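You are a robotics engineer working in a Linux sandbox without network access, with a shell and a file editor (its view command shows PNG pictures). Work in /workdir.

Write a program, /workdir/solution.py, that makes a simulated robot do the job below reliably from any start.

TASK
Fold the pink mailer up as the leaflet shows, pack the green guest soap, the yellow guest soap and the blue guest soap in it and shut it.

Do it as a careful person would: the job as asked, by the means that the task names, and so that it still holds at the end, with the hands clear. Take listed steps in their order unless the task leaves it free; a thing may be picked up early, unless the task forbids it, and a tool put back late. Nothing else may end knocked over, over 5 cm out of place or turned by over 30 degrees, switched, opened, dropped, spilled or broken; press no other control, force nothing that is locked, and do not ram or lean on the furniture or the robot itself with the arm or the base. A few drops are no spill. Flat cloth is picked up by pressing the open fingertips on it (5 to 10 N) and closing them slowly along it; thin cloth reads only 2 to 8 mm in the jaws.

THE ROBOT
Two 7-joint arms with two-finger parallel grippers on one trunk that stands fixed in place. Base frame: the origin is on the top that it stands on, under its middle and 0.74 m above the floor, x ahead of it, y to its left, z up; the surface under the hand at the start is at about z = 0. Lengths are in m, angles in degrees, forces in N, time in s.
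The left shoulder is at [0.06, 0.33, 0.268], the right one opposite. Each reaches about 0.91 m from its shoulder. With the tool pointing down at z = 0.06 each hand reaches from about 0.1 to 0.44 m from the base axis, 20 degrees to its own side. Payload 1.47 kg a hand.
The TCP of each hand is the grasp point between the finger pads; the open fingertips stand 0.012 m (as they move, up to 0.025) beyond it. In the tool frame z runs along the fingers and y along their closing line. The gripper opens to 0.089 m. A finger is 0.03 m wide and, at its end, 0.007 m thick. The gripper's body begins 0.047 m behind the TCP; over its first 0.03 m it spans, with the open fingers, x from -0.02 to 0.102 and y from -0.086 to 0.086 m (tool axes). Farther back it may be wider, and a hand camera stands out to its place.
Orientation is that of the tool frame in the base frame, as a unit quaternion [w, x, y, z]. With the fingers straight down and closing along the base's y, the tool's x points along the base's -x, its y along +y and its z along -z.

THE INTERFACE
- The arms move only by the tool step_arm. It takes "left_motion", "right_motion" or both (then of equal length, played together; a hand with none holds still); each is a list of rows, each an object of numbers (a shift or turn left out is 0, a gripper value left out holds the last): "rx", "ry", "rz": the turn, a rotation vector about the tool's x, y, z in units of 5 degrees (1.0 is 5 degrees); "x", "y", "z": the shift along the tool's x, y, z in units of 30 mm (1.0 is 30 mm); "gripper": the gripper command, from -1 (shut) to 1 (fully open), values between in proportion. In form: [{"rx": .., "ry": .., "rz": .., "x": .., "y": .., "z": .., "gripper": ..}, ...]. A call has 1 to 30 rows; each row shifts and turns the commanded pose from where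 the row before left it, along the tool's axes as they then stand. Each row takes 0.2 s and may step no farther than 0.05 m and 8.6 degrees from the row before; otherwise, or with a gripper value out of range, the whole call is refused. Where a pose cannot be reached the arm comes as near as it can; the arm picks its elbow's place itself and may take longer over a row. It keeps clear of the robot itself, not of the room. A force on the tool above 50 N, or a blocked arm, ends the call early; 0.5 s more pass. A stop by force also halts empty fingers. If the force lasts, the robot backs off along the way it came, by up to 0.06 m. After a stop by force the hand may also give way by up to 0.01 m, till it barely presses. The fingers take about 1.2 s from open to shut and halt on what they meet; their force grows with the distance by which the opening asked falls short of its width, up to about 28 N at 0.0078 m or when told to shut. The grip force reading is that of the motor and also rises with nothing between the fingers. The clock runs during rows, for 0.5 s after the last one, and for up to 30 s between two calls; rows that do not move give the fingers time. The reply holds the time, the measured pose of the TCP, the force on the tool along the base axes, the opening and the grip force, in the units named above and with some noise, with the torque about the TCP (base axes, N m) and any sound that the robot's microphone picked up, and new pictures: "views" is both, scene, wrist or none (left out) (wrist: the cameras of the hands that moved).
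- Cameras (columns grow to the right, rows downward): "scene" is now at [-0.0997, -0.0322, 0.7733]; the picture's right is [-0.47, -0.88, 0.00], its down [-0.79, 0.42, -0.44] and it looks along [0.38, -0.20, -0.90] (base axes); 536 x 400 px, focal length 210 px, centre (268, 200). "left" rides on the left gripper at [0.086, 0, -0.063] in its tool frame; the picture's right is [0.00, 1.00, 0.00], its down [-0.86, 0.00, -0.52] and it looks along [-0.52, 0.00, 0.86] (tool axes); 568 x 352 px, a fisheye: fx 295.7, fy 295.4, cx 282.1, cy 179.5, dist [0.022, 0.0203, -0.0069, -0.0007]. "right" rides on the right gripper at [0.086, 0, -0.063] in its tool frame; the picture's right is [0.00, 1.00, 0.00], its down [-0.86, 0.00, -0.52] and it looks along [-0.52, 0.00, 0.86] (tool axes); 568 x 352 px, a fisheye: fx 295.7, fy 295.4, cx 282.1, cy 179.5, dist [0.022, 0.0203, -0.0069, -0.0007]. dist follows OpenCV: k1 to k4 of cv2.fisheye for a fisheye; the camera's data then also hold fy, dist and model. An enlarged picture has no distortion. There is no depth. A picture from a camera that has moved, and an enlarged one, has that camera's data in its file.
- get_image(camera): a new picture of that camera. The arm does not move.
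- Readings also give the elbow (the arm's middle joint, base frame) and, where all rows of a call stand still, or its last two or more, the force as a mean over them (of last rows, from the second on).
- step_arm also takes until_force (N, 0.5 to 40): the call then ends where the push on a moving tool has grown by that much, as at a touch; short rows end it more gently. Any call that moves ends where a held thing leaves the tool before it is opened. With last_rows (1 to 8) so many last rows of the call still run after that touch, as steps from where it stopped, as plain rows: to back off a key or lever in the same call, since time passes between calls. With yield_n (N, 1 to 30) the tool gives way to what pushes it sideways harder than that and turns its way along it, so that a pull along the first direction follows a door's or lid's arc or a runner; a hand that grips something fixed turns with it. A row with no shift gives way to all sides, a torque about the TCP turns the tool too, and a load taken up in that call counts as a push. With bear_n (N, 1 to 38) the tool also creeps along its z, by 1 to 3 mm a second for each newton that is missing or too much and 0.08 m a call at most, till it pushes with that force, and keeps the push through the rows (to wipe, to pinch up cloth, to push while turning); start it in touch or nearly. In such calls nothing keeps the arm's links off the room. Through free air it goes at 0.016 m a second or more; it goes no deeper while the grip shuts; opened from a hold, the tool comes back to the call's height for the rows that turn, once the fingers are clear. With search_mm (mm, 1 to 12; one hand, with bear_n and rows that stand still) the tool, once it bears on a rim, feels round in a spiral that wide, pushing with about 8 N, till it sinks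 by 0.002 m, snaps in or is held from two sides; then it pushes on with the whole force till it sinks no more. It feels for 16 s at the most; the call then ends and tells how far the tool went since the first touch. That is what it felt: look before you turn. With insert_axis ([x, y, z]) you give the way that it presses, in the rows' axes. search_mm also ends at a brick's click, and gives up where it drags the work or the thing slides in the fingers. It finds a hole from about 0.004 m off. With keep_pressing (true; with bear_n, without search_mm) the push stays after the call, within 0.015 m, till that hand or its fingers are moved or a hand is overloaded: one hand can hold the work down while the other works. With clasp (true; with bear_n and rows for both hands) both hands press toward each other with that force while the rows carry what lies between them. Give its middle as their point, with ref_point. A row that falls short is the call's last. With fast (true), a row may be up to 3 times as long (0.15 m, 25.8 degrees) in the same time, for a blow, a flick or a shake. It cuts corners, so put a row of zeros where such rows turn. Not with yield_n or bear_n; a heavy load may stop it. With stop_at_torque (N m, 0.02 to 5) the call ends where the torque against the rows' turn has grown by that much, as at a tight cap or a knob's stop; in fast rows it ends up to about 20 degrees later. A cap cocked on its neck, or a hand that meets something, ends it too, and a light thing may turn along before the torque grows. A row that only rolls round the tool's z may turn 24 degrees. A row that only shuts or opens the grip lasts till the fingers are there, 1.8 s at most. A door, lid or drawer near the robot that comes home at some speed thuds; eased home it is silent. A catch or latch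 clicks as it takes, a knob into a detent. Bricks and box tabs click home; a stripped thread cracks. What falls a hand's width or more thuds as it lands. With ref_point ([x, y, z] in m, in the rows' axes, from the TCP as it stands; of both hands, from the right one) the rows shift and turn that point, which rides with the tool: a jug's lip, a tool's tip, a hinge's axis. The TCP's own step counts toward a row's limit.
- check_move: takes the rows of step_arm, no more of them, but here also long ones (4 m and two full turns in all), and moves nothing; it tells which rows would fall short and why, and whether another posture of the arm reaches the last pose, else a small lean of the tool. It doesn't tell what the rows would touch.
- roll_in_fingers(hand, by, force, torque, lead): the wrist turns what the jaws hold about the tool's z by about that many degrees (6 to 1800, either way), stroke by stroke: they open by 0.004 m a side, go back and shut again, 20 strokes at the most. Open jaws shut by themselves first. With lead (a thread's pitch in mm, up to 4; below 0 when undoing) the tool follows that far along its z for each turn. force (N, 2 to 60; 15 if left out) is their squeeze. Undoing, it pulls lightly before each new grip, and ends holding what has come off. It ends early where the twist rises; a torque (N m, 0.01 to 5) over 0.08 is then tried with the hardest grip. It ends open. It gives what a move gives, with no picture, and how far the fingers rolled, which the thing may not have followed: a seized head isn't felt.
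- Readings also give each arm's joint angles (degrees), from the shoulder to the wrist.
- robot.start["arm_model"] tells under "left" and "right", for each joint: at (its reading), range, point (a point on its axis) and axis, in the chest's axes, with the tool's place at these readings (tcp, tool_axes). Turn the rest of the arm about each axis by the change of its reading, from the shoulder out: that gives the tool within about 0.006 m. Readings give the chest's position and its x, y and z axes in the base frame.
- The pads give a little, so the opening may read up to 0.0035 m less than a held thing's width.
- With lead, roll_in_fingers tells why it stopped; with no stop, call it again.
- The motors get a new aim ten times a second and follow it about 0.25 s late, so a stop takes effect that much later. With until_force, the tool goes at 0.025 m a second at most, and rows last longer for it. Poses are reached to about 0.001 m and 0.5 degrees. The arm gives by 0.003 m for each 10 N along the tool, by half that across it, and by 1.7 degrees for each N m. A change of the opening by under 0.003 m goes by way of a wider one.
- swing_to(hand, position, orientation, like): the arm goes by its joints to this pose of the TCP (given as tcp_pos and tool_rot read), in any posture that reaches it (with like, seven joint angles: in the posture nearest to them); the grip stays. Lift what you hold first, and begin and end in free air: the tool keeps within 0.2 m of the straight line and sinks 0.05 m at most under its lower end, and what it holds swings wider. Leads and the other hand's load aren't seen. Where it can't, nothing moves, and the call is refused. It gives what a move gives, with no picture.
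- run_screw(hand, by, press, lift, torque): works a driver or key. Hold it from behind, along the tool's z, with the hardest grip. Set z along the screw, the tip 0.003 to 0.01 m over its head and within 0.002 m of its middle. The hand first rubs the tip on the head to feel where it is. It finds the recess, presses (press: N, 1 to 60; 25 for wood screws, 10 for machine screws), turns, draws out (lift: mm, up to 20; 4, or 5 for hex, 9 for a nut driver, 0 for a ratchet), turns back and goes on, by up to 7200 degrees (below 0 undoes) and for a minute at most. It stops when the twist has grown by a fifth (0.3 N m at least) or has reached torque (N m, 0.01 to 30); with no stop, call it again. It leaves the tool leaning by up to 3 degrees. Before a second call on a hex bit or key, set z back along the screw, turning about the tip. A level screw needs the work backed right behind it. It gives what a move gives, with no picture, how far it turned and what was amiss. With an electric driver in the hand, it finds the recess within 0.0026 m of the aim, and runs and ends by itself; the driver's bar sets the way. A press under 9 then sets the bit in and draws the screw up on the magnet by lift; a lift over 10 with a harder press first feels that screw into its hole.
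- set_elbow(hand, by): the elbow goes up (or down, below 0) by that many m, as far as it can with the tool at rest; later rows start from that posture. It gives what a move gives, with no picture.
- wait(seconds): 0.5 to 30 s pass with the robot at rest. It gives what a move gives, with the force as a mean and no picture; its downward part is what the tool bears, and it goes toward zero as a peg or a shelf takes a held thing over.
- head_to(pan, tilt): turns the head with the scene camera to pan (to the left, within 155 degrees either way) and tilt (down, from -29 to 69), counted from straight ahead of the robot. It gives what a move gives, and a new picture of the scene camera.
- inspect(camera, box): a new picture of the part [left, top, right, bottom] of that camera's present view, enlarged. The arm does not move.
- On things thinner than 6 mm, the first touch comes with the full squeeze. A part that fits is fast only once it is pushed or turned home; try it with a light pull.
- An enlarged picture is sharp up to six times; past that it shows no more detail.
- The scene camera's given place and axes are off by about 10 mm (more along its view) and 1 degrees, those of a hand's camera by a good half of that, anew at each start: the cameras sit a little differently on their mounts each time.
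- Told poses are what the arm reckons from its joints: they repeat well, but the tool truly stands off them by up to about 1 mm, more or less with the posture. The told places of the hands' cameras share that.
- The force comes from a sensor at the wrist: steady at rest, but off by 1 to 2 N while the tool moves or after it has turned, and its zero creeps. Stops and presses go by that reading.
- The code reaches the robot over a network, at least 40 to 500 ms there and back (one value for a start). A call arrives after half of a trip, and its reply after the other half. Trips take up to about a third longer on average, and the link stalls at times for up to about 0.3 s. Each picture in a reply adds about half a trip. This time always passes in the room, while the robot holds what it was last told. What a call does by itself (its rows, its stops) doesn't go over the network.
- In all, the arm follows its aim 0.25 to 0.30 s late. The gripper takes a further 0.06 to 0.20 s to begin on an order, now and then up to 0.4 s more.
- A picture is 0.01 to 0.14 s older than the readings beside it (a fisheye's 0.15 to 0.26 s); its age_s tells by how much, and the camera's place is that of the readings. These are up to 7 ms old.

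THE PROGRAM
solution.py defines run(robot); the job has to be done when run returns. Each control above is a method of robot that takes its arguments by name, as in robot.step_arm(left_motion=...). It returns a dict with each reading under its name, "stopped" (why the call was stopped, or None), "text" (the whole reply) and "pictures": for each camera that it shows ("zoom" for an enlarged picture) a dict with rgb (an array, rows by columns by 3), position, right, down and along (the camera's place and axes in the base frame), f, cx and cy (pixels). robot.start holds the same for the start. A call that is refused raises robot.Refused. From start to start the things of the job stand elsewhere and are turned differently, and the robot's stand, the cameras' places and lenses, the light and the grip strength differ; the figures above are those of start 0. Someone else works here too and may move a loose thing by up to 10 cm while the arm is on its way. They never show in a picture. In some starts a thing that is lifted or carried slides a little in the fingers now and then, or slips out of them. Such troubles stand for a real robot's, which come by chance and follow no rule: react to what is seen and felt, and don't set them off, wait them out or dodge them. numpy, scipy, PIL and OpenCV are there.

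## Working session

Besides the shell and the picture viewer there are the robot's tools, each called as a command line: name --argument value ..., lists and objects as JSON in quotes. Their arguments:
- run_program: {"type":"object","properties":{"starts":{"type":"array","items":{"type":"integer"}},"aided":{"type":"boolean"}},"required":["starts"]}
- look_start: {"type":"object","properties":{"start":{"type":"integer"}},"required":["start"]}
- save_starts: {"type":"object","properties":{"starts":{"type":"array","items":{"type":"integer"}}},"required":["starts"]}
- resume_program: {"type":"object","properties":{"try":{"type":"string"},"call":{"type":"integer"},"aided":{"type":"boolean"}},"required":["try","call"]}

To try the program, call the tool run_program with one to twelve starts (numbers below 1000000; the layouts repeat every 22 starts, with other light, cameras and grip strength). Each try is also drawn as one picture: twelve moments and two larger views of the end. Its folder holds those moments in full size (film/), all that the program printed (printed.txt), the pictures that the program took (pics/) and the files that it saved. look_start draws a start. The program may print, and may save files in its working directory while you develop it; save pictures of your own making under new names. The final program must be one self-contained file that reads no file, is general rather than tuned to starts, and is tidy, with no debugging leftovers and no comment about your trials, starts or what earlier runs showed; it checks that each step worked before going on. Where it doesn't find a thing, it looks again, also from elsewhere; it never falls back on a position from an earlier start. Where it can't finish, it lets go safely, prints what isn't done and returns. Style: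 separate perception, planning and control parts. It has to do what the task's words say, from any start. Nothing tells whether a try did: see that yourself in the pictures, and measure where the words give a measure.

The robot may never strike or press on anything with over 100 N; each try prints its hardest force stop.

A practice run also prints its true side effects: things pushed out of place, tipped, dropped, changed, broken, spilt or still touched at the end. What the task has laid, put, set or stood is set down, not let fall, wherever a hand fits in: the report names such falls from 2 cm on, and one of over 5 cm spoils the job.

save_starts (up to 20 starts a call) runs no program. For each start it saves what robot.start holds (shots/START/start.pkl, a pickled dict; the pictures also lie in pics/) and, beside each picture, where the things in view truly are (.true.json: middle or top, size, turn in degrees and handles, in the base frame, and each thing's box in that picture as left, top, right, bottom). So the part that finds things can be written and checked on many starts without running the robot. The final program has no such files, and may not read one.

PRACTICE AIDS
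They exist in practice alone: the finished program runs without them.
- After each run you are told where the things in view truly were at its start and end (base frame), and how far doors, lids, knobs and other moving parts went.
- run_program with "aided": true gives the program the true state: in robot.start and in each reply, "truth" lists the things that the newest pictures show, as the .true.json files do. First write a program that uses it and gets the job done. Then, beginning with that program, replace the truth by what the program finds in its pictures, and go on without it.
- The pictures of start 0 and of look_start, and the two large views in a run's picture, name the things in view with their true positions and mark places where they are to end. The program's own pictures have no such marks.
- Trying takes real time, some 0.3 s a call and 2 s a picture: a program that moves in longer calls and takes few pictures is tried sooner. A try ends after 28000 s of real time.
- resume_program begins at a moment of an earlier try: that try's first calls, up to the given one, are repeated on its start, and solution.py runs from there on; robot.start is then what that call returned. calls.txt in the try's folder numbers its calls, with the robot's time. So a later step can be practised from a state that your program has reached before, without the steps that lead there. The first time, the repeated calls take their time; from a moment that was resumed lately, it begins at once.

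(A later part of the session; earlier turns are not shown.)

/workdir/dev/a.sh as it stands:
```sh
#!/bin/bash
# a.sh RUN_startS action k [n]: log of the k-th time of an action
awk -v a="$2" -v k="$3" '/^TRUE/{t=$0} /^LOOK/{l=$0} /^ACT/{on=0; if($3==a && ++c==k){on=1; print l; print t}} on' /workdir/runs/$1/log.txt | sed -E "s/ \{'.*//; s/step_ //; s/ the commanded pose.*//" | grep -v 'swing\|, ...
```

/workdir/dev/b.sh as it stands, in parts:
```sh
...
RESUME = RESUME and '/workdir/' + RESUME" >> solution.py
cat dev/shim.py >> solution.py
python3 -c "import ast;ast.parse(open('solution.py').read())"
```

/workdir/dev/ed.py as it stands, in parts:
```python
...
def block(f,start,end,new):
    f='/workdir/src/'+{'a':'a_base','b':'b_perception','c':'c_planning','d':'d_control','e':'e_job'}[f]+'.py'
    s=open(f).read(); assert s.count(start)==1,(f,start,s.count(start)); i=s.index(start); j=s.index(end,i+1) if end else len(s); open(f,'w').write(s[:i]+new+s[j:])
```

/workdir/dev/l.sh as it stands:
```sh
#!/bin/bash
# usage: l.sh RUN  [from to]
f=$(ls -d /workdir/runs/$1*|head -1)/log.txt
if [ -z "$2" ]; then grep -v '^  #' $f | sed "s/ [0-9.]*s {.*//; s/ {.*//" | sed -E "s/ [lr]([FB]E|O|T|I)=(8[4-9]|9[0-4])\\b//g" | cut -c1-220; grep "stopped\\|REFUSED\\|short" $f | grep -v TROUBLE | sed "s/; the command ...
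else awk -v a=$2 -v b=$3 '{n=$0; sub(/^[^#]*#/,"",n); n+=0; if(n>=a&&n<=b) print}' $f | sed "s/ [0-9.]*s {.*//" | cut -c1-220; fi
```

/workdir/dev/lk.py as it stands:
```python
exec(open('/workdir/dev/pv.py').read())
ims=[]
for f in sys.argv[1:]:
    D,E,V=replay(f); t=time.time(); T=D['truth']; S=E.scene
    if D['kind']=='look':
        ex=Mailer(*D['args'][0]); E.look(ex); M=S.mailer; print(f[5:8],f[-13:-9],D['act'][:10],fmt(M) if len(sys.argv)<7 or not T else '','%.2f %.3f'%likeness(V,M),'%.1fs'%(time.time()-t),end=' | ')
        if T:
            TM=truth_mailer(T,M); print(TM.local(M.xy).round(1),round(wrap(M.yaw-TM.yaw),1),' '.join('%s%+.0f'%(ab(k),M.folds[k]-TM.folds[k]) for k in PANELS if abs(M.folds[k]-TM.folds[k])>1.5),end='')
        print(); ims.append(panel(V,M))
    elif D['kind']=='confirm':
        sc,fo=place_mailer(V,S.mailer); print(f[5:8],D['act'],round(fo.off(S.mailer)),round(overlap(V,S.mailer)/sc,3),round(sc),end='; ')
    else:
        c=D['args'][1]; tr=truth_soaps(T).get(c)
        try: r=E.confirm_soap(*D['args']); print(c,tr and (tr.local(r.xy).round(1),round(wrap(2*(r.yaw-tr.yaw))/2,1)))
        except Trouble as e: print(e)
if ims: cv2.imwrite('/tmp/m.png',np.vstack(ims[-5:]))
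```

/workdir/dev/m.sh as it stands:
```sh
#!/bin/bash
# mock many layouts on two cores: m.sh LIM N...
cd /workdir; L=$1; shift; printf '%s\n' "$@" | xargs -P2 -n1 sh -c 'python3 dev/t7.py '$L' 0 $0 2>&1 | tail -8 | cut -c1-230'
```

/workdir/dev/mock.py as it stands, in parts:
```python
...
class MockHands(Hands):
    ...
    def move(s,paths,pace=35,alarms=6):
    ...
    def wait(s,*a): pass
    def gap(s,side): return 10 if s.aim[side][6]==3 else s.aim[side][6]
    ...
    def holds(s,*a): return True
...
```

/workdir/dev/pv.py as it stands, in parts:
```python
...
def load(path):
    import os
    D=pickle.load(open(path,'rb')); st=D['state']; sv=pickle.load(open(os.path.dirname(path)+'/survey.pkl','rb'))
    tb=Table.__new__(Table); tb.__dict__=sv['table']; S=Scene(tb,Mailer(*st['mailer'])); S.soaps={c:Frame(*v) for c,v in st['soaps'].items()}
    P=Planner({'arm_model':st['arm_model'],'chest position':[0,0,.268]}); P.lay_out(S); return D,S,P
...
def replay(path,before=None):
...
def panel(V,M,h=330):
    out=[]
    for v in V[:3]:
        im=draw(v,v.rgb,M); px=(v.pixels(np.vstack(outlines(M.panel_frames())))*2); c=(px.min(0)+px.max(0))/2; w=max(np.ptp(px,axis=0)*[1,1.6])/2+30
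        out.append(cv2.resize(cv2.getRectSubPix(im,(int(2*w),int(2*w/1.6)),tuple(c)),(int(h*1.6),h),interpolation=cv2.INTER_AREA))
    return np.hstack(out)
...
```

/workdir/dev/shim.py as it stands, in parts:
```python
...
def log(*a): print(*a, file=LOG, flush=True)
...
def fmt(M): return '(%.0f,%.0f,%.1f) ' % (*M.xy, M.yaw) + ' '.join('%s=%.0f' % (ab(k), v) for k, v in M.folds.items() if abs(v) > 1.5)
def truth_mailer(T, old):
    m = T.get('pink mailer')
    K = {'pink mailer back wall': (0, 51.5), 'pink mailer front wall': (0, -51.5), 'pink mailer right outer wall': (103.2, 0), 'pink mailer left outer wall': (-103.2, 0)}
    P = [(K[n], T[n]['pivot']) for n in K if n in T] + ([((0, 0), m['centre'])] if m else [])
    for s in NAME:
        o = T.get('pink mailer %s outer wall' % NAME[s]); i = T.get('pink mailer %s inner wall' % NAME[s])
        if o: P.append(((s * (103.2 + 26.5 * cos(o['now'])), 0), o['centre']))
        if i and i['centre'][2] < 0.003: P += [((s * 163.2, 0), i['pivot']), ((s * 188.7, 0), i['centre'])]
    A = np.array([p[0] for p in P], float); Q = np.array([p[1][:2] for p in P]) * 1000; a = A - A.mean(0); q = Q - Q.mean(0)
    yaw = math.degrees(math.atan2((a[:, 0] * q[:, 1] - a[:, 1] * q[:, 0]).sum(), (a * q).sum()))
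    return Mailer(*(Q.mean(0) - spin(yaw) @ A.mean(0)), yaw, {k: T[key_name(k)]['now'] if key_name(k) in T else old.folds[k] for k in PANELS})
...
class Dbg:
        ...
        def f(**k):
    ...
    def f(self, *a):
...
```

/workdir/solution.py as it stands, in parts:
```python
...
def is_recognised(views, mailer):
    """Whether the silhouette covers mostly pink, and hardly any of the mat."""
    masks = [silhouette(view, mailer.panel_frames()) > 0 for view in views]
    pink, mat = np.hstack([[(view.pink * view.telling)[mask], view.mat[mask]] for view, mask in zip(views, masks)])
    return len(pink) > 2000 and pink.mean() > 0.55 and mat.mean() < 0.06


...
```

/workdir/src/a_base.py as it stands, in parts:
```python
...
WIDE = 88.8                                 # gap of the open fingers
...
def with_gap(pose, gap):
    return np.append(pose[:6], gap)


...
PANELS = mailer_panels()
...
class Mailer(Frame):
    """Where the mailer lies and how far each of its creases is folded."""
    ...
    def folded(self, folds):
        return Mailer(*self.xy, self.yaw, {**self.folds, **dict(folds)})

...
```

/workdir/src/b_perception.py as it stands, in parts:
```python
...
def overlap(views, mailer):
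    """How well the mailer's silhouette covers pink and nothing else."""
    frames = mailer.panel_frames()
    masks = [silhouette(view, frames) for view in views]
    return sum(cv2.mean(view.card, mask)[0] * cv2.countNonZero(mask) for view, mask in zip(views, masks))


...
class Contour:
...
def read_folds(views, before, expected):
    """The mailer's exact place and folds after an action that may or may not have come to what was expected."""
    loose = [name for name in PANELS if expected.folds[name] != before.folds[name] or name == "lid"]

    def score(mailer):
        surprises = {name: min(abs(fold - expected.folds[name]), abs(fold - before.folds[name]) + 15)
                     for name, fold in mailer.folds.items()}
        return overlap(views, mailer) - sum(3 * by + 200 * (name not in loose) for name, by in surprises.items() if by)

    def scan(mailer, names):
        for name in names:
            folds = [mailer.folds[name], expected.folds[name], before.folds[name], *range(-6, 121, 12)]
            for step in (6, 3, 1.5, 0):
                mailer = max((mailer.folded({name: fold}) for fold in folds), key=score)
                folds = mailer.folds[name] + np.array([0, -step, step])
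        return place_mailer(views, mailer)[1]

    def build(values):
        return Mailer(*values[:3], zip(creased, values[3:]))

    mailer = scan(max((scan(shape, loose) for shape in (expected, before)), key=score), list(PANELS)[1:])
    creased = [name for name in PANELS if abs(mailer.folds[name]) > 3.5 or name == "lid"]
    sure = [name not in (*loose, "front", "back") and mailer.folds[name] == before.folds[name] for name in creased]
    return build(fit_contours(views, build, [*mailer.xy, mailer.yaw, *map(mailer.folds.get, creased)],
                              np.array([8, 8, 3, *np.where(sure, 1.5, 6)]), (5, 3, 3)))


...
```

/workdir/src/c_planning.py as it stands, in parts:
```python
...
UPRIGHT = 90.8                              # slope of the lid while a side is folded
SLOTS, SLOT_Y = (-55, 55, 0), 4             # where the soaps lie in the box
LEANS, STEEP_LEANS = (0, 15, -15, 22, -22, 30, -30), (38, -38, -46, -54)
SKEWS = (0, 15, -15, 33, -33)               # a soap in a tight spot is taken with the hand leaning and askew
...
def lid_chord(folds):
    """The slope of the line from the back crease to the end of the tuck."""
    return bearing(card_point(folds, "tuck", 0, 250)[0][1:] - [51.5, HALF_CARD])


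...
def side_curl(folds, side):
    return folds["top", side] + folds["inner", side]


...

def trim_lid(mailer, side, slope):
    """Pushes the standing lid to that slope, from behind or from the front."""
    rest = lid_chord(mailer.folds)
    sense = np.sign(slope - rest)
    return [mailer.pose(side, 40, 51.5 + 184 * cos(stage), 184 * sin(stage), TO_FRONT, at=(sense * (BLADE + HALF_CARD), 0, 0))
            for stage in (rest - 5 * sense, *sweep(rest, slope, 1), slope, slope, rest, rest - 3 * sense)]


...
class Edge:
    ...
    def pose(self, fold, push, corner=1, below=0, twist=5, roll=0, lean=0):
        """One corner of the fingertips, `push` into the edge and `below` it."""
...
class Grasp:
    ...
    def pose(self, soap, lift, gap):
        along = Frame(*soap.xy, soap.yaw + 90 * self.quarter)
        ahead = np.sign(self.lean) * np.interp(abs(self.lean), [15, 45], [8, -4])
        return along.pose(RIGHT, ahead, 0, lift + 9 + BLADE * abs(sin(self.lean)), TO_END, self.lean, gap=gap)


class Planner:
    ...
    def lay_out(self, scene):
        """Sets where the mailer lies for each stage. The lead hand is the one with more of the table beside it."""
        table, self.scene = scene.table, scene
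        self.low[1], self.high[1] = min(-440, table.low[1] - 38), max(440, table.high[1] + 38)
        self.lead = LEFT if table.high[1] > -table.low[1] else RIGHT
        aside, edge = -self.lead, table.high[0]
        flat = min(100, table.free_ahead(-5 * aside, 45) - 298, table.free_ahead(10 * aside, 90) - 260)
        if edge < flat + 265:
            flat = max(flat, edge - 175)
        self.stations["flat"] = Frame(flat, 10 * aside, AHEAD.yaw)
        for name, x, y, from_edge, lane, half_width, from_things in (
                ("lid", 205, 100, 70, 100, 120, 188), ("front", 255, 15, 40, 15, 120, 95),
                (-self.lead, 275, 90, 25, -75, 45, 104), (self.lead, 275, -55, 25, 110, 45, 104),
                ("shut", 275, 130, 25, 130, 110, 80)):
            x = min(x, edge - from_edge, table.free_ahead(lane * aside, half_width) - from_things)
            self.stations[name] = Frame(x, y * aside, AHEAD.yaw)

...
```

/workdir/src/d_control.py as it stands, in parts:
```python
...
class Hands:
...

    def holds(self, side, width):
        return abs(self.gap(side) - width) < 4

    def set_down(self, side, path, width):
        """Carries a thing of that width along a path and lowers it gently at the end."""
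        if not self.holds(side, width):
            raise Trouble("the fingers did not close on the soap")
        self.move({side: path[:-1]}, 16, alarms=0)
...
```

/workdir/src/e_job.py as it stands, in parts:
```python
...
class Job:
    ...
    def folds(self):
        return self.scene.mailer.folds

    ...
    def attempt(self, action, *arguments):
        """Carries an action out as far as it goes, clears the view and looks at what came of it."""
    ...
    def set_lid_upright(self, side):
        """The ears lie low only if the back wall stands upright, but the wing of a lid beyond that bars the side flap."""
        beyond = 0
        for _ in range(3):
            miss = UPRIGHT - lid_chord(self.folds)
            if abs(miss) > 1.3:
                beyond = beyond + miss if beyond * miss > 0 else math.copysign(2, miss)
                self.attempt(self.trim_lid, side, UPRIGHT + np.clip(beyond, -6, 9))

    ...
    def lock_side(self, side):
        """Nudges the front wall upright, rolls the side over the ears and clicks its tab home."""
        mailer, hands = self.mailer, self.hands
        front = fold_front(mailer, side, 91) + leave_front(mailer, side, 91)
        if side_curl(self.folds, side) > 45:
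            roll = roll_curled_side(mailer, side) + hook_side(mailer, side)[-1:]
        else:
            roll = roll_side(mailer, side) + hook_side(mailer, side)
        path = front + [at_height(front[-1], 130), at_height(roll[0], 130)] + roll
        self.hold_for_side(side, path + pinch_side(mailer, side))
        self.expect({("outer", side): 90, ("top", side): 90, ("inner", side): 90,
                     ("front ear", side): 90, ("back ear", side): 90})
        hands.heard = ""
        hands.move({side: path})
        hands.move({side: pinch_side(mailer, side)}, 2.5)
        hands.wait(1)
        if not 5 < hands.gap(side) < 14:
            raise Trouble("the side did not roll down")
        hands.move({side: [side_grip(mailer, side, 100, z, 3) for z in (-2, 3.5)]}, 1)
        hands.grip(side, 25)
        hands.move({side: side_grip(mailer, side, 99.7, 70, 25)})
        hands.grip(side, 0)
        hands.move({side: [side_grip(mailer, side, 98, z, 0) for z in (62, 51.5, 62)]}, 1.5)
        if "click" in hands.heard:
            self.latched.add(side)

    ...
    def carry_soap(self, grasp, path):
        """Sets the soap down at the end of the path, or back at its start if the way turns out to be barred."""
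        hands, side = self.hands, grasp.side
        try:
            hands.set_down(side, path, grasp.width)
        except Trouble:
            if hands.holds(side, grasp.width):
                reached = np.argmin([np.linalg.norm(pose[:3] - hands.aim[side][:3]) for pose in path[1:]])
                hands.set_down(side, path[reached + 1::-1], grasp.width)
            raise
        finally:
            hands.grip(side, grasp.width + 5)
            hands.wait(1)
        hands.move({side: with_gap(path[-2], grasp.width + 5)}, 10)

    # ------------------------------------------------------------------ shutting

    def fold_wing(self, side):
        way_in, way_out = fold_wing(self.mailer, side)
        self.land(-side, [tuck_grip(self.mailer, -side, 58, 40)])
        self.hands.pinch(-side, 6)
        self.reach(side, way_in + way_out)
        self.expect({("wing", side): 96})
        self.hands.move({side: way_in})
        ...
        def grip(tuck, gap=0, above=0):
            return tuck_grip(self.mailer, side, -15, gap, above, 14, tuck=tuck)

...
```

View /tmp/m.png

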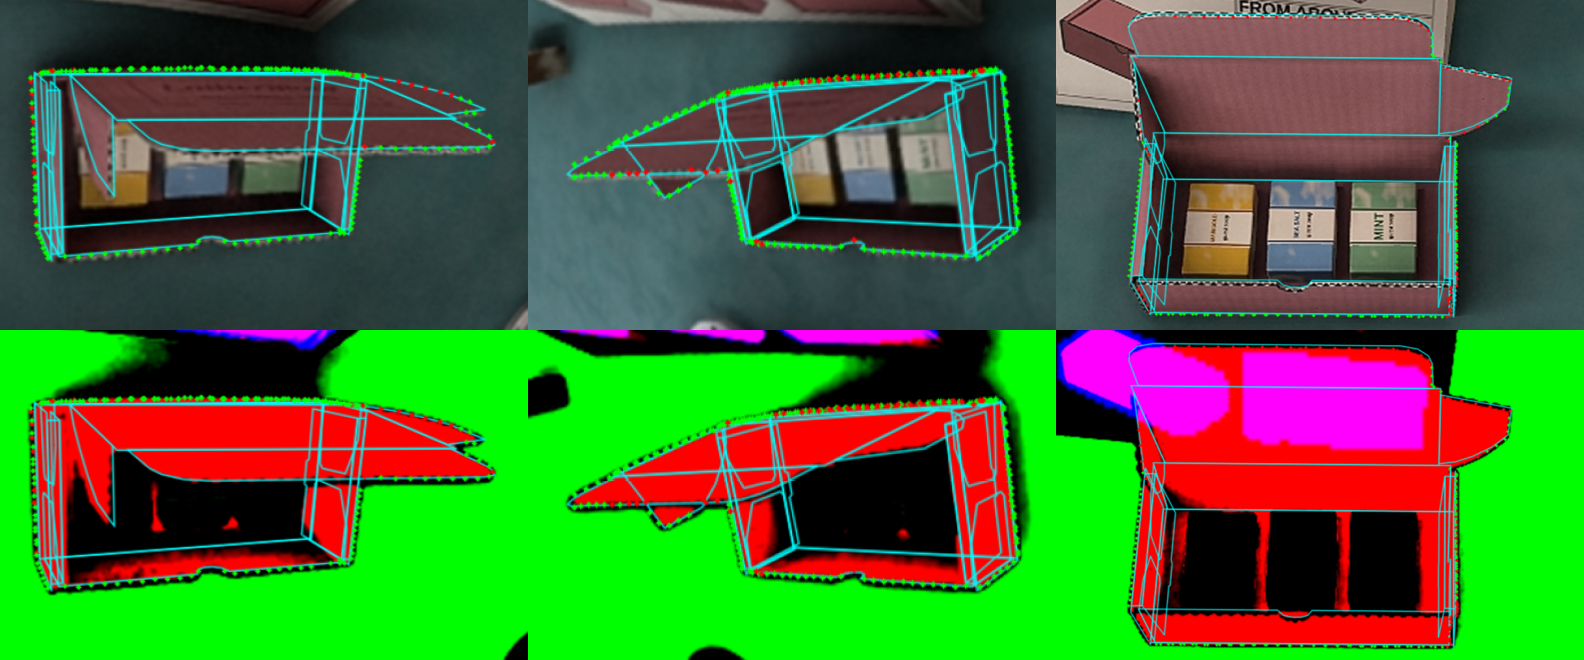

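```bash
cd /workdir && python3 - <<'E'
import sys; sys.path.insert(0,'dev'); from ed import *
sub('b','pink.mean() > 0.55','pink.mean() > 0.35')
sub('b','covers mostly pink, and hardly','covers much pink, and hardly')
E
grep -n -B3 -A12 "dev abort" runs/097_start3/solution.py | head -50; for s in 10 13 15 6; do echo == $s; dev/l.sh 097_start$s | grep -A14 'dev abort' | grep -v '^LOOK' | cut -c1-150; done
```

```text
2015-    k=int(self.hands.robot.start['left_tcp_pos'][0]*1e4)%4
2016-    if COUNT.get('lock_side')==k and self.scene.table.high[0]>420:
2017-        def mv(paths,pace=35,alarms=6):
2018:            if pace==2.5: del self.hands.move; raise Trouble('dev abort')
2019-            return Hands.move(self.hands,paths,pace,alarms)
2020-        self.hands.move=mv
2021-    return _lock(self,side)
2022-Job.lock_side=lock_side
2023-
2024-RESUME = RESUME and '/workdir/' + RESUME
2025-
2026-# ---------------------------------------------------------------- DEV SHIM
2027-import pickle, time, zlib, os, traceback
2028-np.set_printoptions(suppress=True, linewidth=200, precision=1)
2029-LOG = open('log.txt', 'w')
2030-def log(*a): print(*a, file=LOG, flush=True)
== 10
TROUBLE dev abort [('lock_side', 2021), ('lock_side', 1865), ('mv', 2018)]
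TRUE      (276,51,-90.0) F=91 B=83 L=7 rBE=96 rO=50 rT=47 rI=3
ACT #552 lock_side [1]
TROUBLE the side did not roll down [('lock_side', 2021), ('lock_side', 1868)]
TRUE      (276,51,-90.0) F=91 B=83 L=7 rO=50 rT=47 rI=3
ACT #582 lock_side [1]
TROUBLE the side did not roll down [('lock_side', 2021), ('lock_side', 1868)]
TRUE      (277,50,-89.4) F=91 B=83 L=7 rBE=99 rO=51 rT=47 rI=3
ACT #610 lock_side [1]
TROUBLE the side did not roll down [('lock_side', 2021), ('lock_side', 1868)]
TRUE      (278,49,-89.4) F=91 B=83 L=7 rBE=96 rO=51 rT=47 rI=3
== 13
TROUBLE dev abort [('lock_side', 2021), ('lock_side', 1865), ('mv', 2018)]
TRUE      (266,-94,-90.8) F=90 B=88 L=7 lO=50 rFE=-13 rBE=-11
ACT #502 lock_side [-1]
TROUBLE the side did not roll down [('lock_side', 2021), ('lock_side', 1868)]
TRUE      (264,-95,-90.8) F=90 B=86 L=7 lO=51 rFE=-13 rBE=-11
ACT #531 trim_lid [-1, np.float64(88.8)]
TRUE      (263,-95,-90.9) F=90 B=81 L=7 lO=51 rFE=-13 rBE=-11
ACT #555 trim_lid [-1, np.float64(92.8)]
TRUE      (262,-95,-90.9) F=90 B=86 L=7 lO=51 rFE=-13 rBE=-11
ACT #579 trim_lid [-1, np.float64(88.8)]
== 15
TROUBLE dev abort [('lock_side', 2021), ('lock_side', 1865), ('mv', 2018)]
TRUE      (277,54,-90.0) F=90 B=83 L=5 rO=49 rT=47
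ACT #654 lock_side [1]
TROUBLE the side did not roll down [('lock_side', 2021), ('lock_side', 1868)]
TRUE      (278,53,-90.0) F=91 B=83 L=5 rO=50 rT=47
ACT #685 lock_side [1]
TROUBLE the side did not roll down [('lock_side', 2021), ('lock_side', 1868)]
TRUE      (277,53,-90.6) F=91 B=83 L=5 lI=95 rO=50 rT=47
ACT #718 lock_side [1]
TROUBLE the side did not roll down [('lock_side', 2021), ('lock_side', 1868)]
TRUE      (278,53,-90.0) F=91 B=83 L=5 rO=51 rT=47
== 6
TROUBLE dev abort [('lock_side', 2021), ('lock_side', 1865), ('mv', 2018)]
TRUE      (271,91,-88.7) F=90 B=82 L=8 lFE=-12 lBE=-10 rO=50 rI=6
ACT #451 lock_side [1]
TROUBLE stopped in row 14 (right hand): the force on the tool passed its limit at 52 N (the readings are from after the stop); the commanded pose is n
TRUE      (271,92,-88.7) F=90 B=82 L=8 lFE=-12 lBE=-10 rO=51 rT=36 rI=5
ACT #478 lock_side [1]
TRUE      (270,94,-88.6) F=90 B=85 L=8 lFE=-12 lBE=-10
ACT #511 carry [[266.0, -55.0]]
TRUE      (267,-55,-89.8) F=90 B=85 L=8 lFE=-12 lBE=-10
ACT #530 fold_ears [-1]
```

```bash
cd /workdir && dev/a.sh 097_start10 lock_side 2 24; dev/a.sh 097_start10 lock_side 3 22 | tail -n +3;  dev/a.sh 097_start6 lock_side 2 20; dev/a.sh 097_start6 lock_side 3 2; dev/l.sh 097_start13 | grep -A22 'ACT #531' | cut -c1-120
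```

```text
LOOK #526 (276,52,-89.9) F=89 B=83 L=12 lFE=90 lBE=90 lO=89 lT=88 lI=90 rFE=95 rBE=95 rO=43 4.0s
TRUE      (276,52,-90.0) F=89 B=83 L=7 lFE=90 lBE=90 lO=89 lT=87 lI=92 rFE=95 rBE=95 rO=43
ACT #526 lock_side [1]
  #530 t1176 l[-99.5,-24.4,62.3] F[1,1,0] g29.9 r[292.0,28.6,329.7] F[0,0,0] g0.0 
  #532 t1178 l[-99.2,-24.7,17.8] F[1,1,1] g29.9 r[292.1,28.6,329.7] F[-1,0,0] g0.0 
  #533 t1180 l[-99.7,-23.8,17.3] F[1,1,0] g9.5 r[292.0,28.6,329.6] F[-1,0,0] g0.0 
  #535 t1185 l[-99.7,-23.8,17.3] F[1,1,0] g9.5 r[69.5,-89.9,250.3] F[-1,0,0] g0.0 
  #536 t1187 l[-99.8,-23.8,17.3] F[1,1,0] g9.5 r[69.6,-89.8,39.3] F[-1,0,-1] g0.0 
  #537 t1194 l[-102.3,-24.8,17.1] F[-5,1,3] g9.5 r[192.0,-24.2,68.0] F[5,0,5] g0.0 
  #538 t1201 l[-99.5,-23.9,17.3] F[0,1,0] g9.5 r[70.3,-23.8,62.7] F[-1,0,1] g22.8 
  #539 t1204 l[-99.4,-23.9,17.2] F[1,1,0] g9.5 r[81.5,-23.8,42.2] F[-1,0,1] g54.4 
TROUBLE dev abort [('lock_side', 2021), ('lock_side', 1865), ('mv', 2018)]
  #540 t1207 l[-99.6,-23.9,17.3] F[1,1,0] g9.5 r[81.9,-24.2,250.4] F[-1,0,-1] g54.1 
  #541 t1210 l[-99.6,-23.9,17.2] F[1,1,0] g9.5 r[332.2,59.0,249.8] F[-1,0,0] g54.1 
  #542 t1211 l[-99.6,-24.0,17.3] F[1,1,0] g30.3 r[331.9,59.1,249.8] F[-1,0,0] g54.1 
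  #543 t1214 l[-99.7,-24.1,249.0] F[1,1,0] g30.3 r[331.9,59.0,249.8] F[-1,0,0] g54.1 
  #544 t1217 l[-229.9,59.9,249.8] F[1,1,-1] g30.3 r[331.9,59.0,249.8] F[-1,0,0] g54.1 
  #545 t1218 l[-229.7,59.7,250.0] F[2,2,-1] g0.0 r[331.9,59.0,249.8] F[-1,0,0] g54.1 
LOOK #552 (276,51,-89.8) F=91 B=83 L=12 lFE=90 lBE=90 lO=89 lT=88 lI=90 rFE=90 rBE=96 rO=50 rT=90 rI=91 3.0s
TRUE      (276,51,-90.0) F=91 B=83 L=7 lFE=90 lBE=90 lO=89 lT=86 lI=93 rFE=90 rBE=96 rO=50 rT=47 rI=3
ACT #552 lock_side [1]
  #556 t1238 l[-99.7,-24.7,62.3] F[1,1,0] g29.9 r[291.2,27.6,330.1] F[-1,0,0] g0.0 
  #558 t1240 l[-99.9,-24.6,17.8] F[1,1,0] g29.9 r[291.2,27.6,330.1] F[-1,0,0] g0.0 
  #559 t1241 l[-100.0,-24.5,17.6] F[1,1,0] g9.5 r[291.2,27.6,330.1] F[-1,0,-1] g0.0 
  #561 t1246 l[-99.9,-24.5,17.6] F[1,1,0] g9.5 r[69.6,-90.1,249.9] F[-1,0,-1] g0.0 
  #562 t1248 l[-99.9,-24.4,17.7] F[1,1,0] g9.5 r[69.7,-89.9,39.2] F[-1,0,0] g0.0 
  #563 t1255 l[-99.3,-24.0,17.6] F[0,1,0] g9.5 r[101.3,-24.3,37.3] F[1,0,0] g72.4 
  #564 t1259 l[-100.0,-24.1,17.3] F[0,1,0] g9.5 r[82.4,-24.6,42.1] F[0,0,-1] g54.4 stopped in row 17 (right hand): the held thing left the tool;
  #565 t1260 l[-99.9,-24.0,17.2] F[0,1,0] g9.5 r[82.5,-24.6,42.1] F[0,0,0] g54.4 
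  #566 t1261 l[-99.8,-23.8,17.2] F[0,2,0] g9.5 r[81.9,-23.7,41.7] F[0,-1,0] g54.4 
  #567 t1267 l[-100.1,-23.8,17.3] F[-1,2,0] g9.5 r[99.0,-22.7,20.4] F[4,-4,15] g52.0 
  #568 wait t1268 l[-100.1,-23.8,17.3] F[-1,2,0] g9.5 r[99.1,-22.6,20.3] F[4,-4,15] g52.0 
TROUBLE the side did not roll down [('lock_side', 2021), ('lock_side', 1868)]
  #569 t1270 l[-99.6,-23.9,17.2] F[1,1,0] g9.5 r[99.0,-24.0,12.9] F[-1,0,1] g66.6 
  #570 t1273 l[-99.9,-24.0,17.2] F[0,1,0] g9.5 r[99.5,-24.2,250.4] F[-1,0,0] g66.6 
  #571 t1276 l[-99.8,-23.9,17.2] F[0,1,0] g9.5 r[332.8,57.8,250.7] F[-1,0,0] g66.6 
  #572 t1277 l[-99.6,-23.8,18.6] F[1,1,0] g30.3 r[332.4,58.0,250.6] F[-1,0,0] g66.6 
  #573 t1280 l[-99.9,-24.2,249.8] F[1,2,0] g30.3 r[332.4,58.0,250.6] F[-1,0,0] g66.6 
  #574 t1282 l[-230.8,60.8,249.6] F[1,2,-1] g30.3 r[332.4,58.0,250.6] F[-1,0,0] g66.6 
  #575 t1284 l[-229.6,60.7,249.8] F[1,2,-1] g0.0 r[332.4,58.0,250.6] F[-1,0,0] g66.6 
LOOK #451 (270,91,-88.7) F=90 B=82 L=10 lFE=-12 lBE=-5 rFE=90 rBE=94 rO=50 rT=92 rI=91 1.7s
TRUE      (271,91,-88.7) F=90 B=82 L=8 lFE=-12 lBE=-10 rFE=90 rBE=94 rO=50 rT=92 rI=6
ACT #451 lock_side [1]
  #455 t1024 l[-76.3,-23.4,57.1] F[-1,1,-1] g88.4 r[331.7,28.0,329.8] F[-3,-1,0] g0.0 
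  #457 t1025 l[-75.5,-23.5,12.1] F[-1,0,-1] g88.4 r[331.8,28.0,329.8] F[-3,-1,0] g0.0 
  #458 t1029 l[-75.5,-23.3,2.4] F[-4,-3,12] g89.3 r[331.8,28.0,329.7] F[-3,-1,1] g0.0 
  #459 t1030 l[-75.4,-23.2,2.3] F[-3,-2,17] g89.3 r[331.8,28.0,329.7] F[-3,-1,1] g0.0 
  #460 t1031 l[-75.3,-23.2,2.3] F[-4,-1,20] g89.3 r[331.8,27.9,329.7] F[-2,-1,1] g0.0 
  #462 t1037 l[-75.2,-23.3,2.3] F[-4,0,19] g89.3 r[70.0,-90.3,250.0] F[0,-1,-1] g0.0 
  #463 t1039 l[-75.2,-23.3,2.2] F[-3,-1,20] g89.3 r[70.1,-89.8,39.2] F[1,-1,-1] g0.0 
  #464 t1046 l[-75.2,-23.2,2.2] F[-3,-1,19] g89.3 r[101.7,-23.7,38.2] F[0,-1,-1] g72.5 
  #465 t1050 l[-75.2,-23.2,2.2] F[-3,-1,19] g89.3 r[82.6,-24.1,42.2] F[1,-2,0] g54.5 
  #466 t1053 l[-75.1,-22.9,2.8] F[-2,0,2] g88.7 r[83.0,-22.1,43.0] F[2,-2,2] g57.7 stopped in row 14 (right hand): the force on the tool passed its limit at 52 N (the readings are from after
TROUBLE stopped in row 14 (right hand): the force on the tool passed its limit at 52 N (the readings are from after the stop);
  #467 t1056 l[-75.1,-23.0,2.8] F[-1,1,2] g88.7 r[84.3,-21.4,250.2] F[1,-1,-1] g42.9 
  #468 t1059 l[-75.2,-23.1,2.8] F[-2,1,2] g88.7 r[375.2,59.2,247.1] F[-1,-1,0] g42.9 
  #469 t1062 l[-75.5,-23.8,248.9] F[-2,1,-1] g88.4 r[374.8,59.4,247.2] F[0,-1,0] g42.9 
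  #470 t1065 l[-190.0,68.9,248.9] F[-2,1,0] g88.4 r[374.5,59.7,247.2] F[-1,-1,0] g42.9 
  #471 t1066 l[-189.2,68.9,248.7] F[-2,1,0] g3.5 r[374.6,59.6,247.2] F[0,-1,0] g42.9 
LOOK #478 (270,92,-88.6) F=90 B=82 L=10 lFE=-12 lBE=-4 rFE=90 rBE=94 rO=51 rT=36 rI=3 1.5s
LOOK #478 (270,92,-88.6) F=90 B=82 L=10 lFE=-12 lBE=-4 rFE=90 rBE=94 rO=51 rT=36 rI=3 1.5s
TRUE      (271,92,-88.7) F=90 B=82 L=8 lFE=-12 lBE=-10 rFE=90 rBE=94 rO=51 rT=36 rI=5
ACT #531 trim_lid [-1, np.float64(88.8)]
LOOK #555 (263,-95,-90.9) F=90 B=81 L=10 lO=51 rFE=-14 rBE=-9
TRUE      (263,-95,-90.9) F=90 B=81 L=7 lO=51 rFE=-13 rBE=-11
ACT #555 trim_lid [-1, np.float64(92.8)]
LOOK #579 (262,-95,-91.0) F=90 B=86 L=10 lO=51 rFE=-14 rBE=-9
TRUE      (262,-95,-90.9) F=90 B=86 L=7 lO=51 rFE=-13 rBE=-11
ACT #579 trim_lid [-1, np.float64(88.8)]
LOOK #604 (261,-96,-91.0) F=90 B=81 L=10 lO=51 rFE=-14 rBE=-9
TRUE      (261,-96,-91.3) F=90 B=81 L=7 lO=51 rFE=-13 rBE=-11
ACT #604 lock_side [-1]
TROUBLE the side did not roll down [('lock_side', 2021), ('lock_side', 1868)]
LOOK #636 (259,-93,-91.1) F=90 B=81 L=13 lBE=10 lO=51 rFE=-14 rBE=-8
TRUE      (260,-93,-91.5) F=90 B=81 L=7 lBE=10 lO=51 rFE=-13 rBE=-11
ACT #636 carry [[275.0, -90.0]]
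LOOK #656 (275,-90,-90.3) F=90 B=82 L=10 lBE=10 lO=51 rFE=-14 rBE=-8
TRUE      (275,-91,-90.3) F=90 B=82 L=7 lBE=10 lO=51 rFE=-13 rBE=-11
ACT #656 lock_side [-1]
LOOK #694 (274,-90,-90.7) F=90 B=82 L=10 lBE=8 lO=41 lT=28 rFE=-14 rBE=-7
TRUE      (274,-91,-90.7) F=90 B=82 L=7 lBE=8 lO=41 lT=28 rFE=-13 rBE=-11
  #671 step_ t1675 l[-86.1,-24.1,18.2] F[0,0,-1] g38.3 r[75.0,-23.6,2.9] F[1,0,2] g89.3 stopped in row 15 (left hand): t
  #680 step_ t1701 l[-98.5,-24.0,68.1] F[1,0,0] g0.0 r[75.7,-24.2,1.7] F[1,0,4] g89.6 stopped in row 4 (left hand): the 
  #684 step_ t1711 l[-371.6,58.5,249.7] F[1,-2,1] g0.0 r[79.9,-28.5,3.6] F[0,1,0] g88.7 stopped in row 4 (right hand): t
```

```bash
cd /workdir && cat > dev/trim.py <<'E'
exec(open('/workdir/dev/pv.py').read())
import re
for d in sorted(glob.glob('runs/%s*'%sys.argv[1])):
    L=[l for l in open(d+'/log.txt') if l.startswith(('ACT','LOOK'))]; out=[]
    def st(l):
        D=pickle.load(open('%s/%04d_look.pkl'%(d,int(l.split()[1][1:])),'rb')); M=Mailer(*D['state']['mailer']); T=truth_mailer(D['truth'],M) if D['truth'] else M; return '%.1f(%.1f B%.0f)'%(lid_chord(M.folds),lid_chord(T.folds),T.folds['back'])
    for i,l in enumerate(L[:-1]):
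        if 'trim_lid' in l: out.append('%s -%.1f> %s;'%(st(L[i-1]),float(re.search(r'\((.*)\)',l).group(1)),st(L[i+1])))
        if 'lock_side' in l: out.append('LOCK@'+st(L[i-1]))
    print(d[9:],' '.join(out))
E
python3 dev/trim.py 097; cat /tmp/mc1.txt
```

```text
start10 77.9(79.8 B75) -92.8> 92.0(93.6 B88); LOCK@91.1(92.6 B87) LOCK@91.8(87.9 B83) LOCK@91.7(88.0 B83) LOCK@91.7(88.1 B83) LOCK@91.6(88.0 B83)
start13 83.0(83.6 B78) -92.8> 92.3(94.1 B88); 92.3(94.1 B88) -88.8> 88.4(87.1 B82); 88.4(87.1 B82) -92.8> 92.2(93.8 B88); LOCK@91.9(93.7 B88) LOCK@91.7(93.2 B88) 92.8(91.3 B86) -88.8> 88.5(86.4 B81); 88.5(86.4 B81) -92.8> 93.5(91.8 B86); 93.5(91.8 B86) -88.8> 88.3(86.2 B81); LOCK@88.3(86.2 B81) LOCK@89.8(87.9 B82)
start14 
start15 81.3(88.1 B83) -92.8> 92.6(94.9 B89); 92.6(94.9 B89) -88.8> 88.6(87.2 B82); 88.6(87.2 B82) -92.8> 92.3(94.0 B89); LOCK@91.7(93.8 B88) 92.7(92.0 B87) -88.8> 90.7(86.1 B83); LOCK@90.7(86.6 B83) LOCK@90.8(86.6 B83) LOCK@90.8(86.6 B83) LOCK@90.8(86.8 B83)
start19 79.5(78.8 B73) -92.8> 93.6(92.7 B87); 93.6(92.7 B87) -88.8> 90.0(88.8 B83); LOCK@89.9(88.8 B83) 92.4(91.4 B86) -88.8> 90.6(89.5 B86); LOCK@90.6(89.5 B86)
start20 81.3(82.3 B77) -92.8> 91.7(92.0 B86); LOCK@91.6(88.4 B83) LOCK@91.7(91.3 B86)
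start21 81.3(83.2 B78) -92.8> 92.4(92.8 B88); 92.4(92.8 B88) -88.8> 88.6(88.8 B84); 88.6(88.8 B84) -92.8> 92.1(92.5 B87); LOCK@91.6(93.0 B88) 92.5(91.9 B87) -88.8> 90.5(89.8 B87); LOCK@90.6(89.8 B86)
start3 77.8(77.0 B72) -92.8> 92.4(91.5 B86); 92.4(91.5 B86) -88.8> 89.6(88.8 B84); LOCK@89.5(88.7 B84) LOCK@91.5(90.6 B86)
start4 
start5 84.4(83.1 B77) -92.8> 93.8(92.5 B87); 93.8(92.5 B87) -88.8> 89.4(88.2 B83); 89.4(88.2 B83) -92.8> 93.3(92.1 B87); 93.2(91.9 B86) -88.8> 89.6(88.4 B83); LOCK@89.6(88.4 B83) LOCK@91.4(90.4 B85)
start6 79.7(78.9 B73) -92.8> 93.7(93.2 B87); 93.7(93.2 B87) -88.8> 89.7(89.1 B83); LOCK@89.7(88.2 B82) LOCK@89.9(88.3 B82) LOCK@89.7(88.2 B82) LOCK@91.3(90.7 B85)
start7 
0 1 ok 62s g!(182,135,84) g[-1,2,15,0]>(239,346,5) y[-1,0,0,0]>(349,355,5) B G Y
1 1 ok 37s g[-1,0,0,0]>(306,373,10) y!(87,194,148) y[-1,2,22,0]>(216,420,30) b[1,0,15,0]>(306,-373,170) B G Y
2 1 ok 13s g[-1,0,0,0]>(309,352,5) y!(180,227,107) y[-1,2,15,0]>(223,406,25) B G Y
3 1 ok 146s g[1,2,30,0]>(237,-361,170) y!(158,-81,5) y[-1,0,-15,0]>(232,450,35) Y B G
4 1 ok 12s b!(157,-248,124) b[1,3,22,0]>(309,-352,175) G Y B
5 1 ok 31s b!(37,120,105) b[-1,1,-54,0]>(114,127,105) b[-1,2,15,0]>(239,346,5) G Y B
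7 1 FAIL 19s b!(-82,169,84) G Y
8 1 ok 40s g[-1,0,0,0]>(277,455,30) y[-1,3,15,0]>(221,522,50) b!(223,-268,165) b[1,2,15,0]>(239,-346,175) G Y B
10 1 ok 64s g[-1,0,0,0]>(309,352,5) y!(167,137,107) y[-1,0,-15,0]>(429,362,5) B G Y
11 1 ok 15s g[-1,0,0,0]>(309,352,5) y!(130,230,65) y[-1,3,30,0]>(250,419,25) b[1,1,-15,0]>(265,-473,145) B G Y
13 1 ok 17s g!(161,170,33) g[-1,3,15,0]>(309,352,5) y[-1,0,0,0]>(430,330,0) B G Y
14 1 ok 18s b!(49,106,107) b[-1,1,-30,0]>(208,478,45) G Y B
```

```bash
cd /workdir && python3 - <<'E'
import sys; sys.path.insert(0,'dev'); from ed import *
block('e','        beyond = 0\n','    def trim_lid','''        slope = UPRIGHT
        for _ in range(2):
            if abs(lid_chord(self.folds) - UPRIGHT) > 1.3:
                self.attempt(self.trim_lid, side, slope)
                slope += np.clip(0.7 * (UPRIGHT - lid_chord(self.folds)), -5, 8)

''')
sub('c','(38, -38, -46, -54)','(38, -38, -46, -54, -62)')
E
cat > /tmp/t.py <<'E'
exec(open('/workdir/dev/pv.py').read())
ims=[]
for f in ('097_start10/0552','097_start15/0654'):
    D,E,V=replay('runs/%s_look.pkl'%f); M=Mailer(*D['state']['mailer']); TM=truth_mailer(D['truth'],M); print(fmt(M),[(round(overlap([v],M)),round(overlap([v],TM))) for v in V])
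    ims.append(panel(V,TM))
cv2.imwrite('/tmp/m.png',np.vstack(ims))
E
python3 /tmp/t.py
```

```text
(276,51,-89.8) F=91 B=83 L=12 lFE=90 lBE=90 lO=89 lT=88 lI=90 rFE=90 rBE=96 rO=50 rT=90 rI=91 [(10544, 10727), (8933, 8598), (46119, 43890)]
(277,54,-90.0) F=90 B=83 L=11 lFE=90 lBE=90 lO=90 lT=87 lI=90 rFE=90 rBE=93 rO=49 rT=90 rI=91 [(9371, 9825), (8380, 8115), (49684, 47083)]
```

View /tmp/m.png

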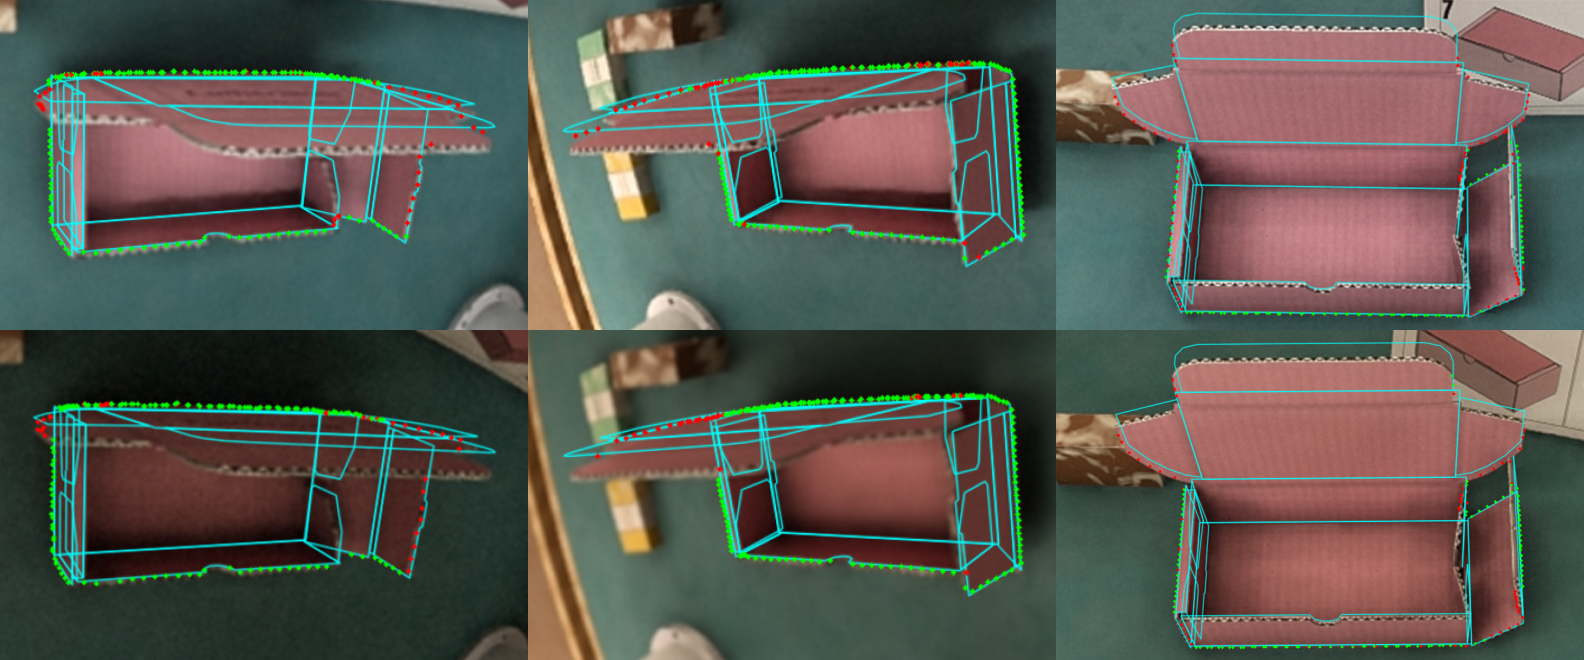

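```bash
cd /workdir && cat > /tmp/t.py <<'E'
exec(open('/workdir/dev/pv.py').read())
for f in ('097_start10/0552','097_start15/0654'):
    D,E,V=replay('runs/%s_look.pkl'%f); M=Mailer(*D['state']['mailer']); b=overlap(V,M)
    for o in (44,50,56,62):
        print(o,[(t,i,round(overlap(V,M.folded({('outer',1):o,('top',1):t,('inner',1):i}))-b)) for t,i in ((0,0),(25,0),(47,3),(70,0),(90,0),(47,90),(47,45),(0,47))])
    print(fmt(Mailer(*D['before'][0])))
E
python3 /tmp/t.py
```

```text
44 [(0, 0, -5557), (25, 0, -2915), (47, 3, -116), (70, 0, 93), (90, 0, -559), (47, 90, -368), (47, 45, -443), (0, 47, -1079)]
50 [(0, 0, -4399), (25, 0, -1911), (47, 3, 754), (70, 0, 77), (90, 0, -299), (47, 90, -104), (47, 45, -259), (0, 47, 187)]
56 [(0, 0, -3305), (25, 0, -1001), (47, 3, 40), (70, 0, -734), (90, 0, -804), (47, 90, -620), (47, 45, -775), (0, 47, 520)]
62 [(0, 0, -2845), (25, 0, -254), (47, 3, -785), (70, 0, -1271), (90, 0, -1231), (47, 90, -1121), (47, 45, -1256), (0, 47, -437)]
(276,52,-89.9) F=89 B=83 L=12 lFE=90 lBE=90 lO=89 lT=88 lI=90 rFE=95 rBE=95 rO=43
44 [(0, 0, -5255), (25, 0, -2666), (47, 3, 173), (70, 0, 181), (90, 0, -443), (47, 90, -265), (47, 45, -390), (0, 47, -744)]
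50 [(0, 0, -4013), (25, 0, -1633), (47, 3, 845), (70, 0, 46), (90, 0, -270), (47, 90, -83), (47, 45, -229), (0, 47, 471)]
56 [(0, 0, -3055), (25, 0, -728), (47, 3, 61), (70, 0, -667), (90, 0, -753), (47, 90, -566), (47, 45, -698), (0, 47, 548)]
62 [(0, 0, -2680), (25, 0, -101), (47, 3, -857), (70, 0, -1320), (90, 0, -1293), (47, 90, -1167), (47, 45, -1286), (0, 47, -336)]
(277,54,-90.0) F=89 B=83 L=10 lFE=90 lBE=90 lO=90 lT=88 lI=90 rFE=95 rBE=94 rO=43
```

```bash
cd /workdir && python3 - <<'E'
import sys; sys.path.insert(0,'dev'); from ed import *
sub('b','''    mailer = scan(max((scan(shape, loose) for shape in (expected, before)), key=score), list(PANELS)[1:])
''','''    shapes = [before.folded({name: np.interp(part, [0, 1], [before.folds[name], expected.folds[name]]) for name in loose})
              for part in (1, 0, 0.3, 0.6)]
    mailer = scan(max((scan(shape, loose) for shape in shapes), key=score), list(PANELS)[1:])
''')
sub('e','side_curl(self.folds, side) > 45','side_curl(self.folds, side) > 115')
sub('d','''    def holds(self, side, width):
        return abs(self.gap(side) - width) < 4

    def set_down(self, side, path, width):
        """Carries a thing of that width along a path and lowers it gently at the end."""
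        if not self.holds(side, width):
''','''    def holds(self, side, widest):
        return self.aim[side][6] + 4 < self.gap(side) < widest + 4

    def set_down(self, side, path, widest):
        """Carries a soap along a path and lowers it gently at the end."""
        if not self.holds(side, widest):
''')
block('e','            hands.set_down(side, path, grasp.width)','    # ------------------------------------------------------------------ shutting','''            hands.set_down(side, path, grasp.span)
        except Trouble:
            if hands.holds(side, grasp.span):
                reached = np.argmin([np.linalg.norm(pose[:3] - hands.aim[side][:3]) for pose in path[1:]])
                hands.set_down(side, path[reached + 1::-1], grasp.span)
            raise
        finally:
            loose = min(WIDE, max(hands.gap(side) + 2, grasp.width) + 5)
            hands.grip(side, loose)
            hands.wait(1)
        hands.move({side: with_gap(path[-2], loose)}, 10)

''')
sub('c','(-self.lead, 275, 90, 25,','(-self.lead, 275, 90, 32,')
s=open('dev/shim.py').read()
s=s.replace("    A = np.array([p[0] for p in P], float)","    if len(P) < 2: return old\n    A = np.array([p[0] for p in P], float)")
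open('dev/shim.py','w').write(s)
E
python3 dev/lk.py runs/097_start10/0552_look.pkl runs/097_start15/0654_look.pkl runs/097_start13/0502_look.pkl runs/097_start6/0451_look.pkl | cut -c1-220; tail -n +13 /tmp/mc1.txt; cat dev/t7.py; cat dev/b.sh
```

```text
097 0552 lock_side (276,51,-89.8) F=90 B=83 L=12 lFE=90 lBE=90 lO=89 lT=88 lI=90 rFE=90 rBE=96 rO=51 rT=37 rI=17 0.95 0.000 3.5s | [0.5 0.3] 0.2 L+5 lI-3 rT-10 rI+14
097 0654 lock_side (277,54,-90.0) F=90 B=83 L=11 lFE=90 lBE=90 lO=90 lT=87 lI=90 rFE=90 rBE=93 rO=49 rT=24 rI=31 0.93 0.002 3.2s | [-0.1 -0.1] 0.0 L+6 lT+3 lI-4 rT-23 rI+29
097 0502 lock_side (266,-93,-90.8) F=90 B=88 L=5 lFE=90 lBE=92 lO=51 lT=32 lI=20 rFE=-14 rBE=-10 0.94 0.000 3.4s | [-0.9 -0.4] 0.0 L-2 lI+19
097 0451 lock_side (270,91,-88.7) F=90 B=82 L=10 lFE=-12 lBE=-5 rFE=90 rBE=94 rO=51 rT=37 rI=16 0.84 0.001 2.5s | [-0.  -1.2] 0.0 L+2 lBE+5 rI+11
15 1 ok 21s g[-1,0,0,0]>(309,352,5) y!(48,192,135) y[-1,2,30,0]>(223,406,25) B G Y
0 3 ok 64s g!(102,135,88) g[-1,0,-22,0]>(301,395,150) y[-1,0,0,0]>(430,330,0) B G Y
1 3 ok 22s g[-1,0,0,0]>(306,373,10) y!(105,177,146) y[-1,0,-15,0]>(242,435,30) b[1,0,15,0]>(306,-373,170) B G Y
2 3 ok 26s g[-1,0,0,0]>(309,352,5) y!(76,136,86) y[-1,0,-22,0]>(429,362,5) B G Y
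3 3 FAIL 26s g!(84,-231,156) y[1,2,22,0]>(237,-361,170)
4 3 FAIL 84s b!(23,-211,130)
5 3 ok 23s b!(54,106,120) b[-1,1,-46,-15]>(114,127,105) b[-1,2,15,0]>(239,346,5) G Y B
exec(open('dev/mock.py').read())
import os
def hover(self,side,path):
    l,j=self.planner.rehearse(side,path)
    if l<LIM:
        import traceback
        print('  LOW',[f.name for f in traceback.extract_stack()][-5:-1],NAME[side],round(l),round(j[2]),np.r_[self.mailer.xy].round())
        if WHY: why(self.planner,side,path,(-10,5,15,25,40))
    gate,*w=self.planner.way_in(side,path[0]); self.hands.swing(side,gate,j); self.at_work.append(side); self.hands.move({side:w})
Job.hover=hover
_sd=MockHands.set_down
def sd(s,side,path,w): G.append('%s%s%d/%.0f'%(s.eyes.colour[0],NAME[side][0].upper(),w,np.hypot(*path[0][4:6]))); _sd(s,side,path,w)
MockHands.set_down=sd
LIM=int(sys.argv[1]); WHY=int(sys.argv[2])
for n in sys.argv[3:]:
    G=[]; t=time.time(); J=mock(int(n),verbose=0,until=os.environ.get("UNTIL")); print('==',n,J.end,round(time.time()-t),'s',' '.join('%s:%.0f/%.0f'%(a[0],a[2],a[3]) for a in J.acts[1:] if a[2]<6 or a[3]<0 or a[2]<20 and a[0] in('clasp','park_one','pack_next')), 'clasps',sum(a[0]=='clasp' for a in J.acts),' '.join(G),'slowest %.0f'%max(a[4] for a in J.acts),flush=True)
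#!/bin/bash
# usage: dev/b.sh "TRUTH=1; RESUME='runs/..../0123_look.pkl'; STOP=('fold_ears',1)"
cd /workdir; cat src/*.py > solution.py
echo "
TRUTH=0; FROM=None; RESUME=None; STOP=None; MOST=200
$1
RESUME = RESUME and '/workdir/' + RESUME" >> solution.py
cat dev/shim.py >> solution.py
python3 -c "import ast;ast.parse(open('solution.py').read())"
```

```bash
cd /workdir && time dev/m.sh -5 14 7 5 4
```

```text
== 14 done 36 s clasp:113/-2 clasps 4 bL45/22 gR45/15 yR45/15 bL45/15 slowest 3
== 7 done 46 s  clasps 4 bL70/54 bL45/15 gR45/15 yR45/15 bL45/15 slowest 6
== 4 done 44 s  clasps 2 bR70/22 gL45/15 yL45/15 bR45/15 slowest 6
== 5 done 64 s  clasps 5 bL45/15 gR45/15 yR45/15 bL45/15 slowest 12
real	1m41.933s
user	2m12.629s
sys	0m0.292s
```

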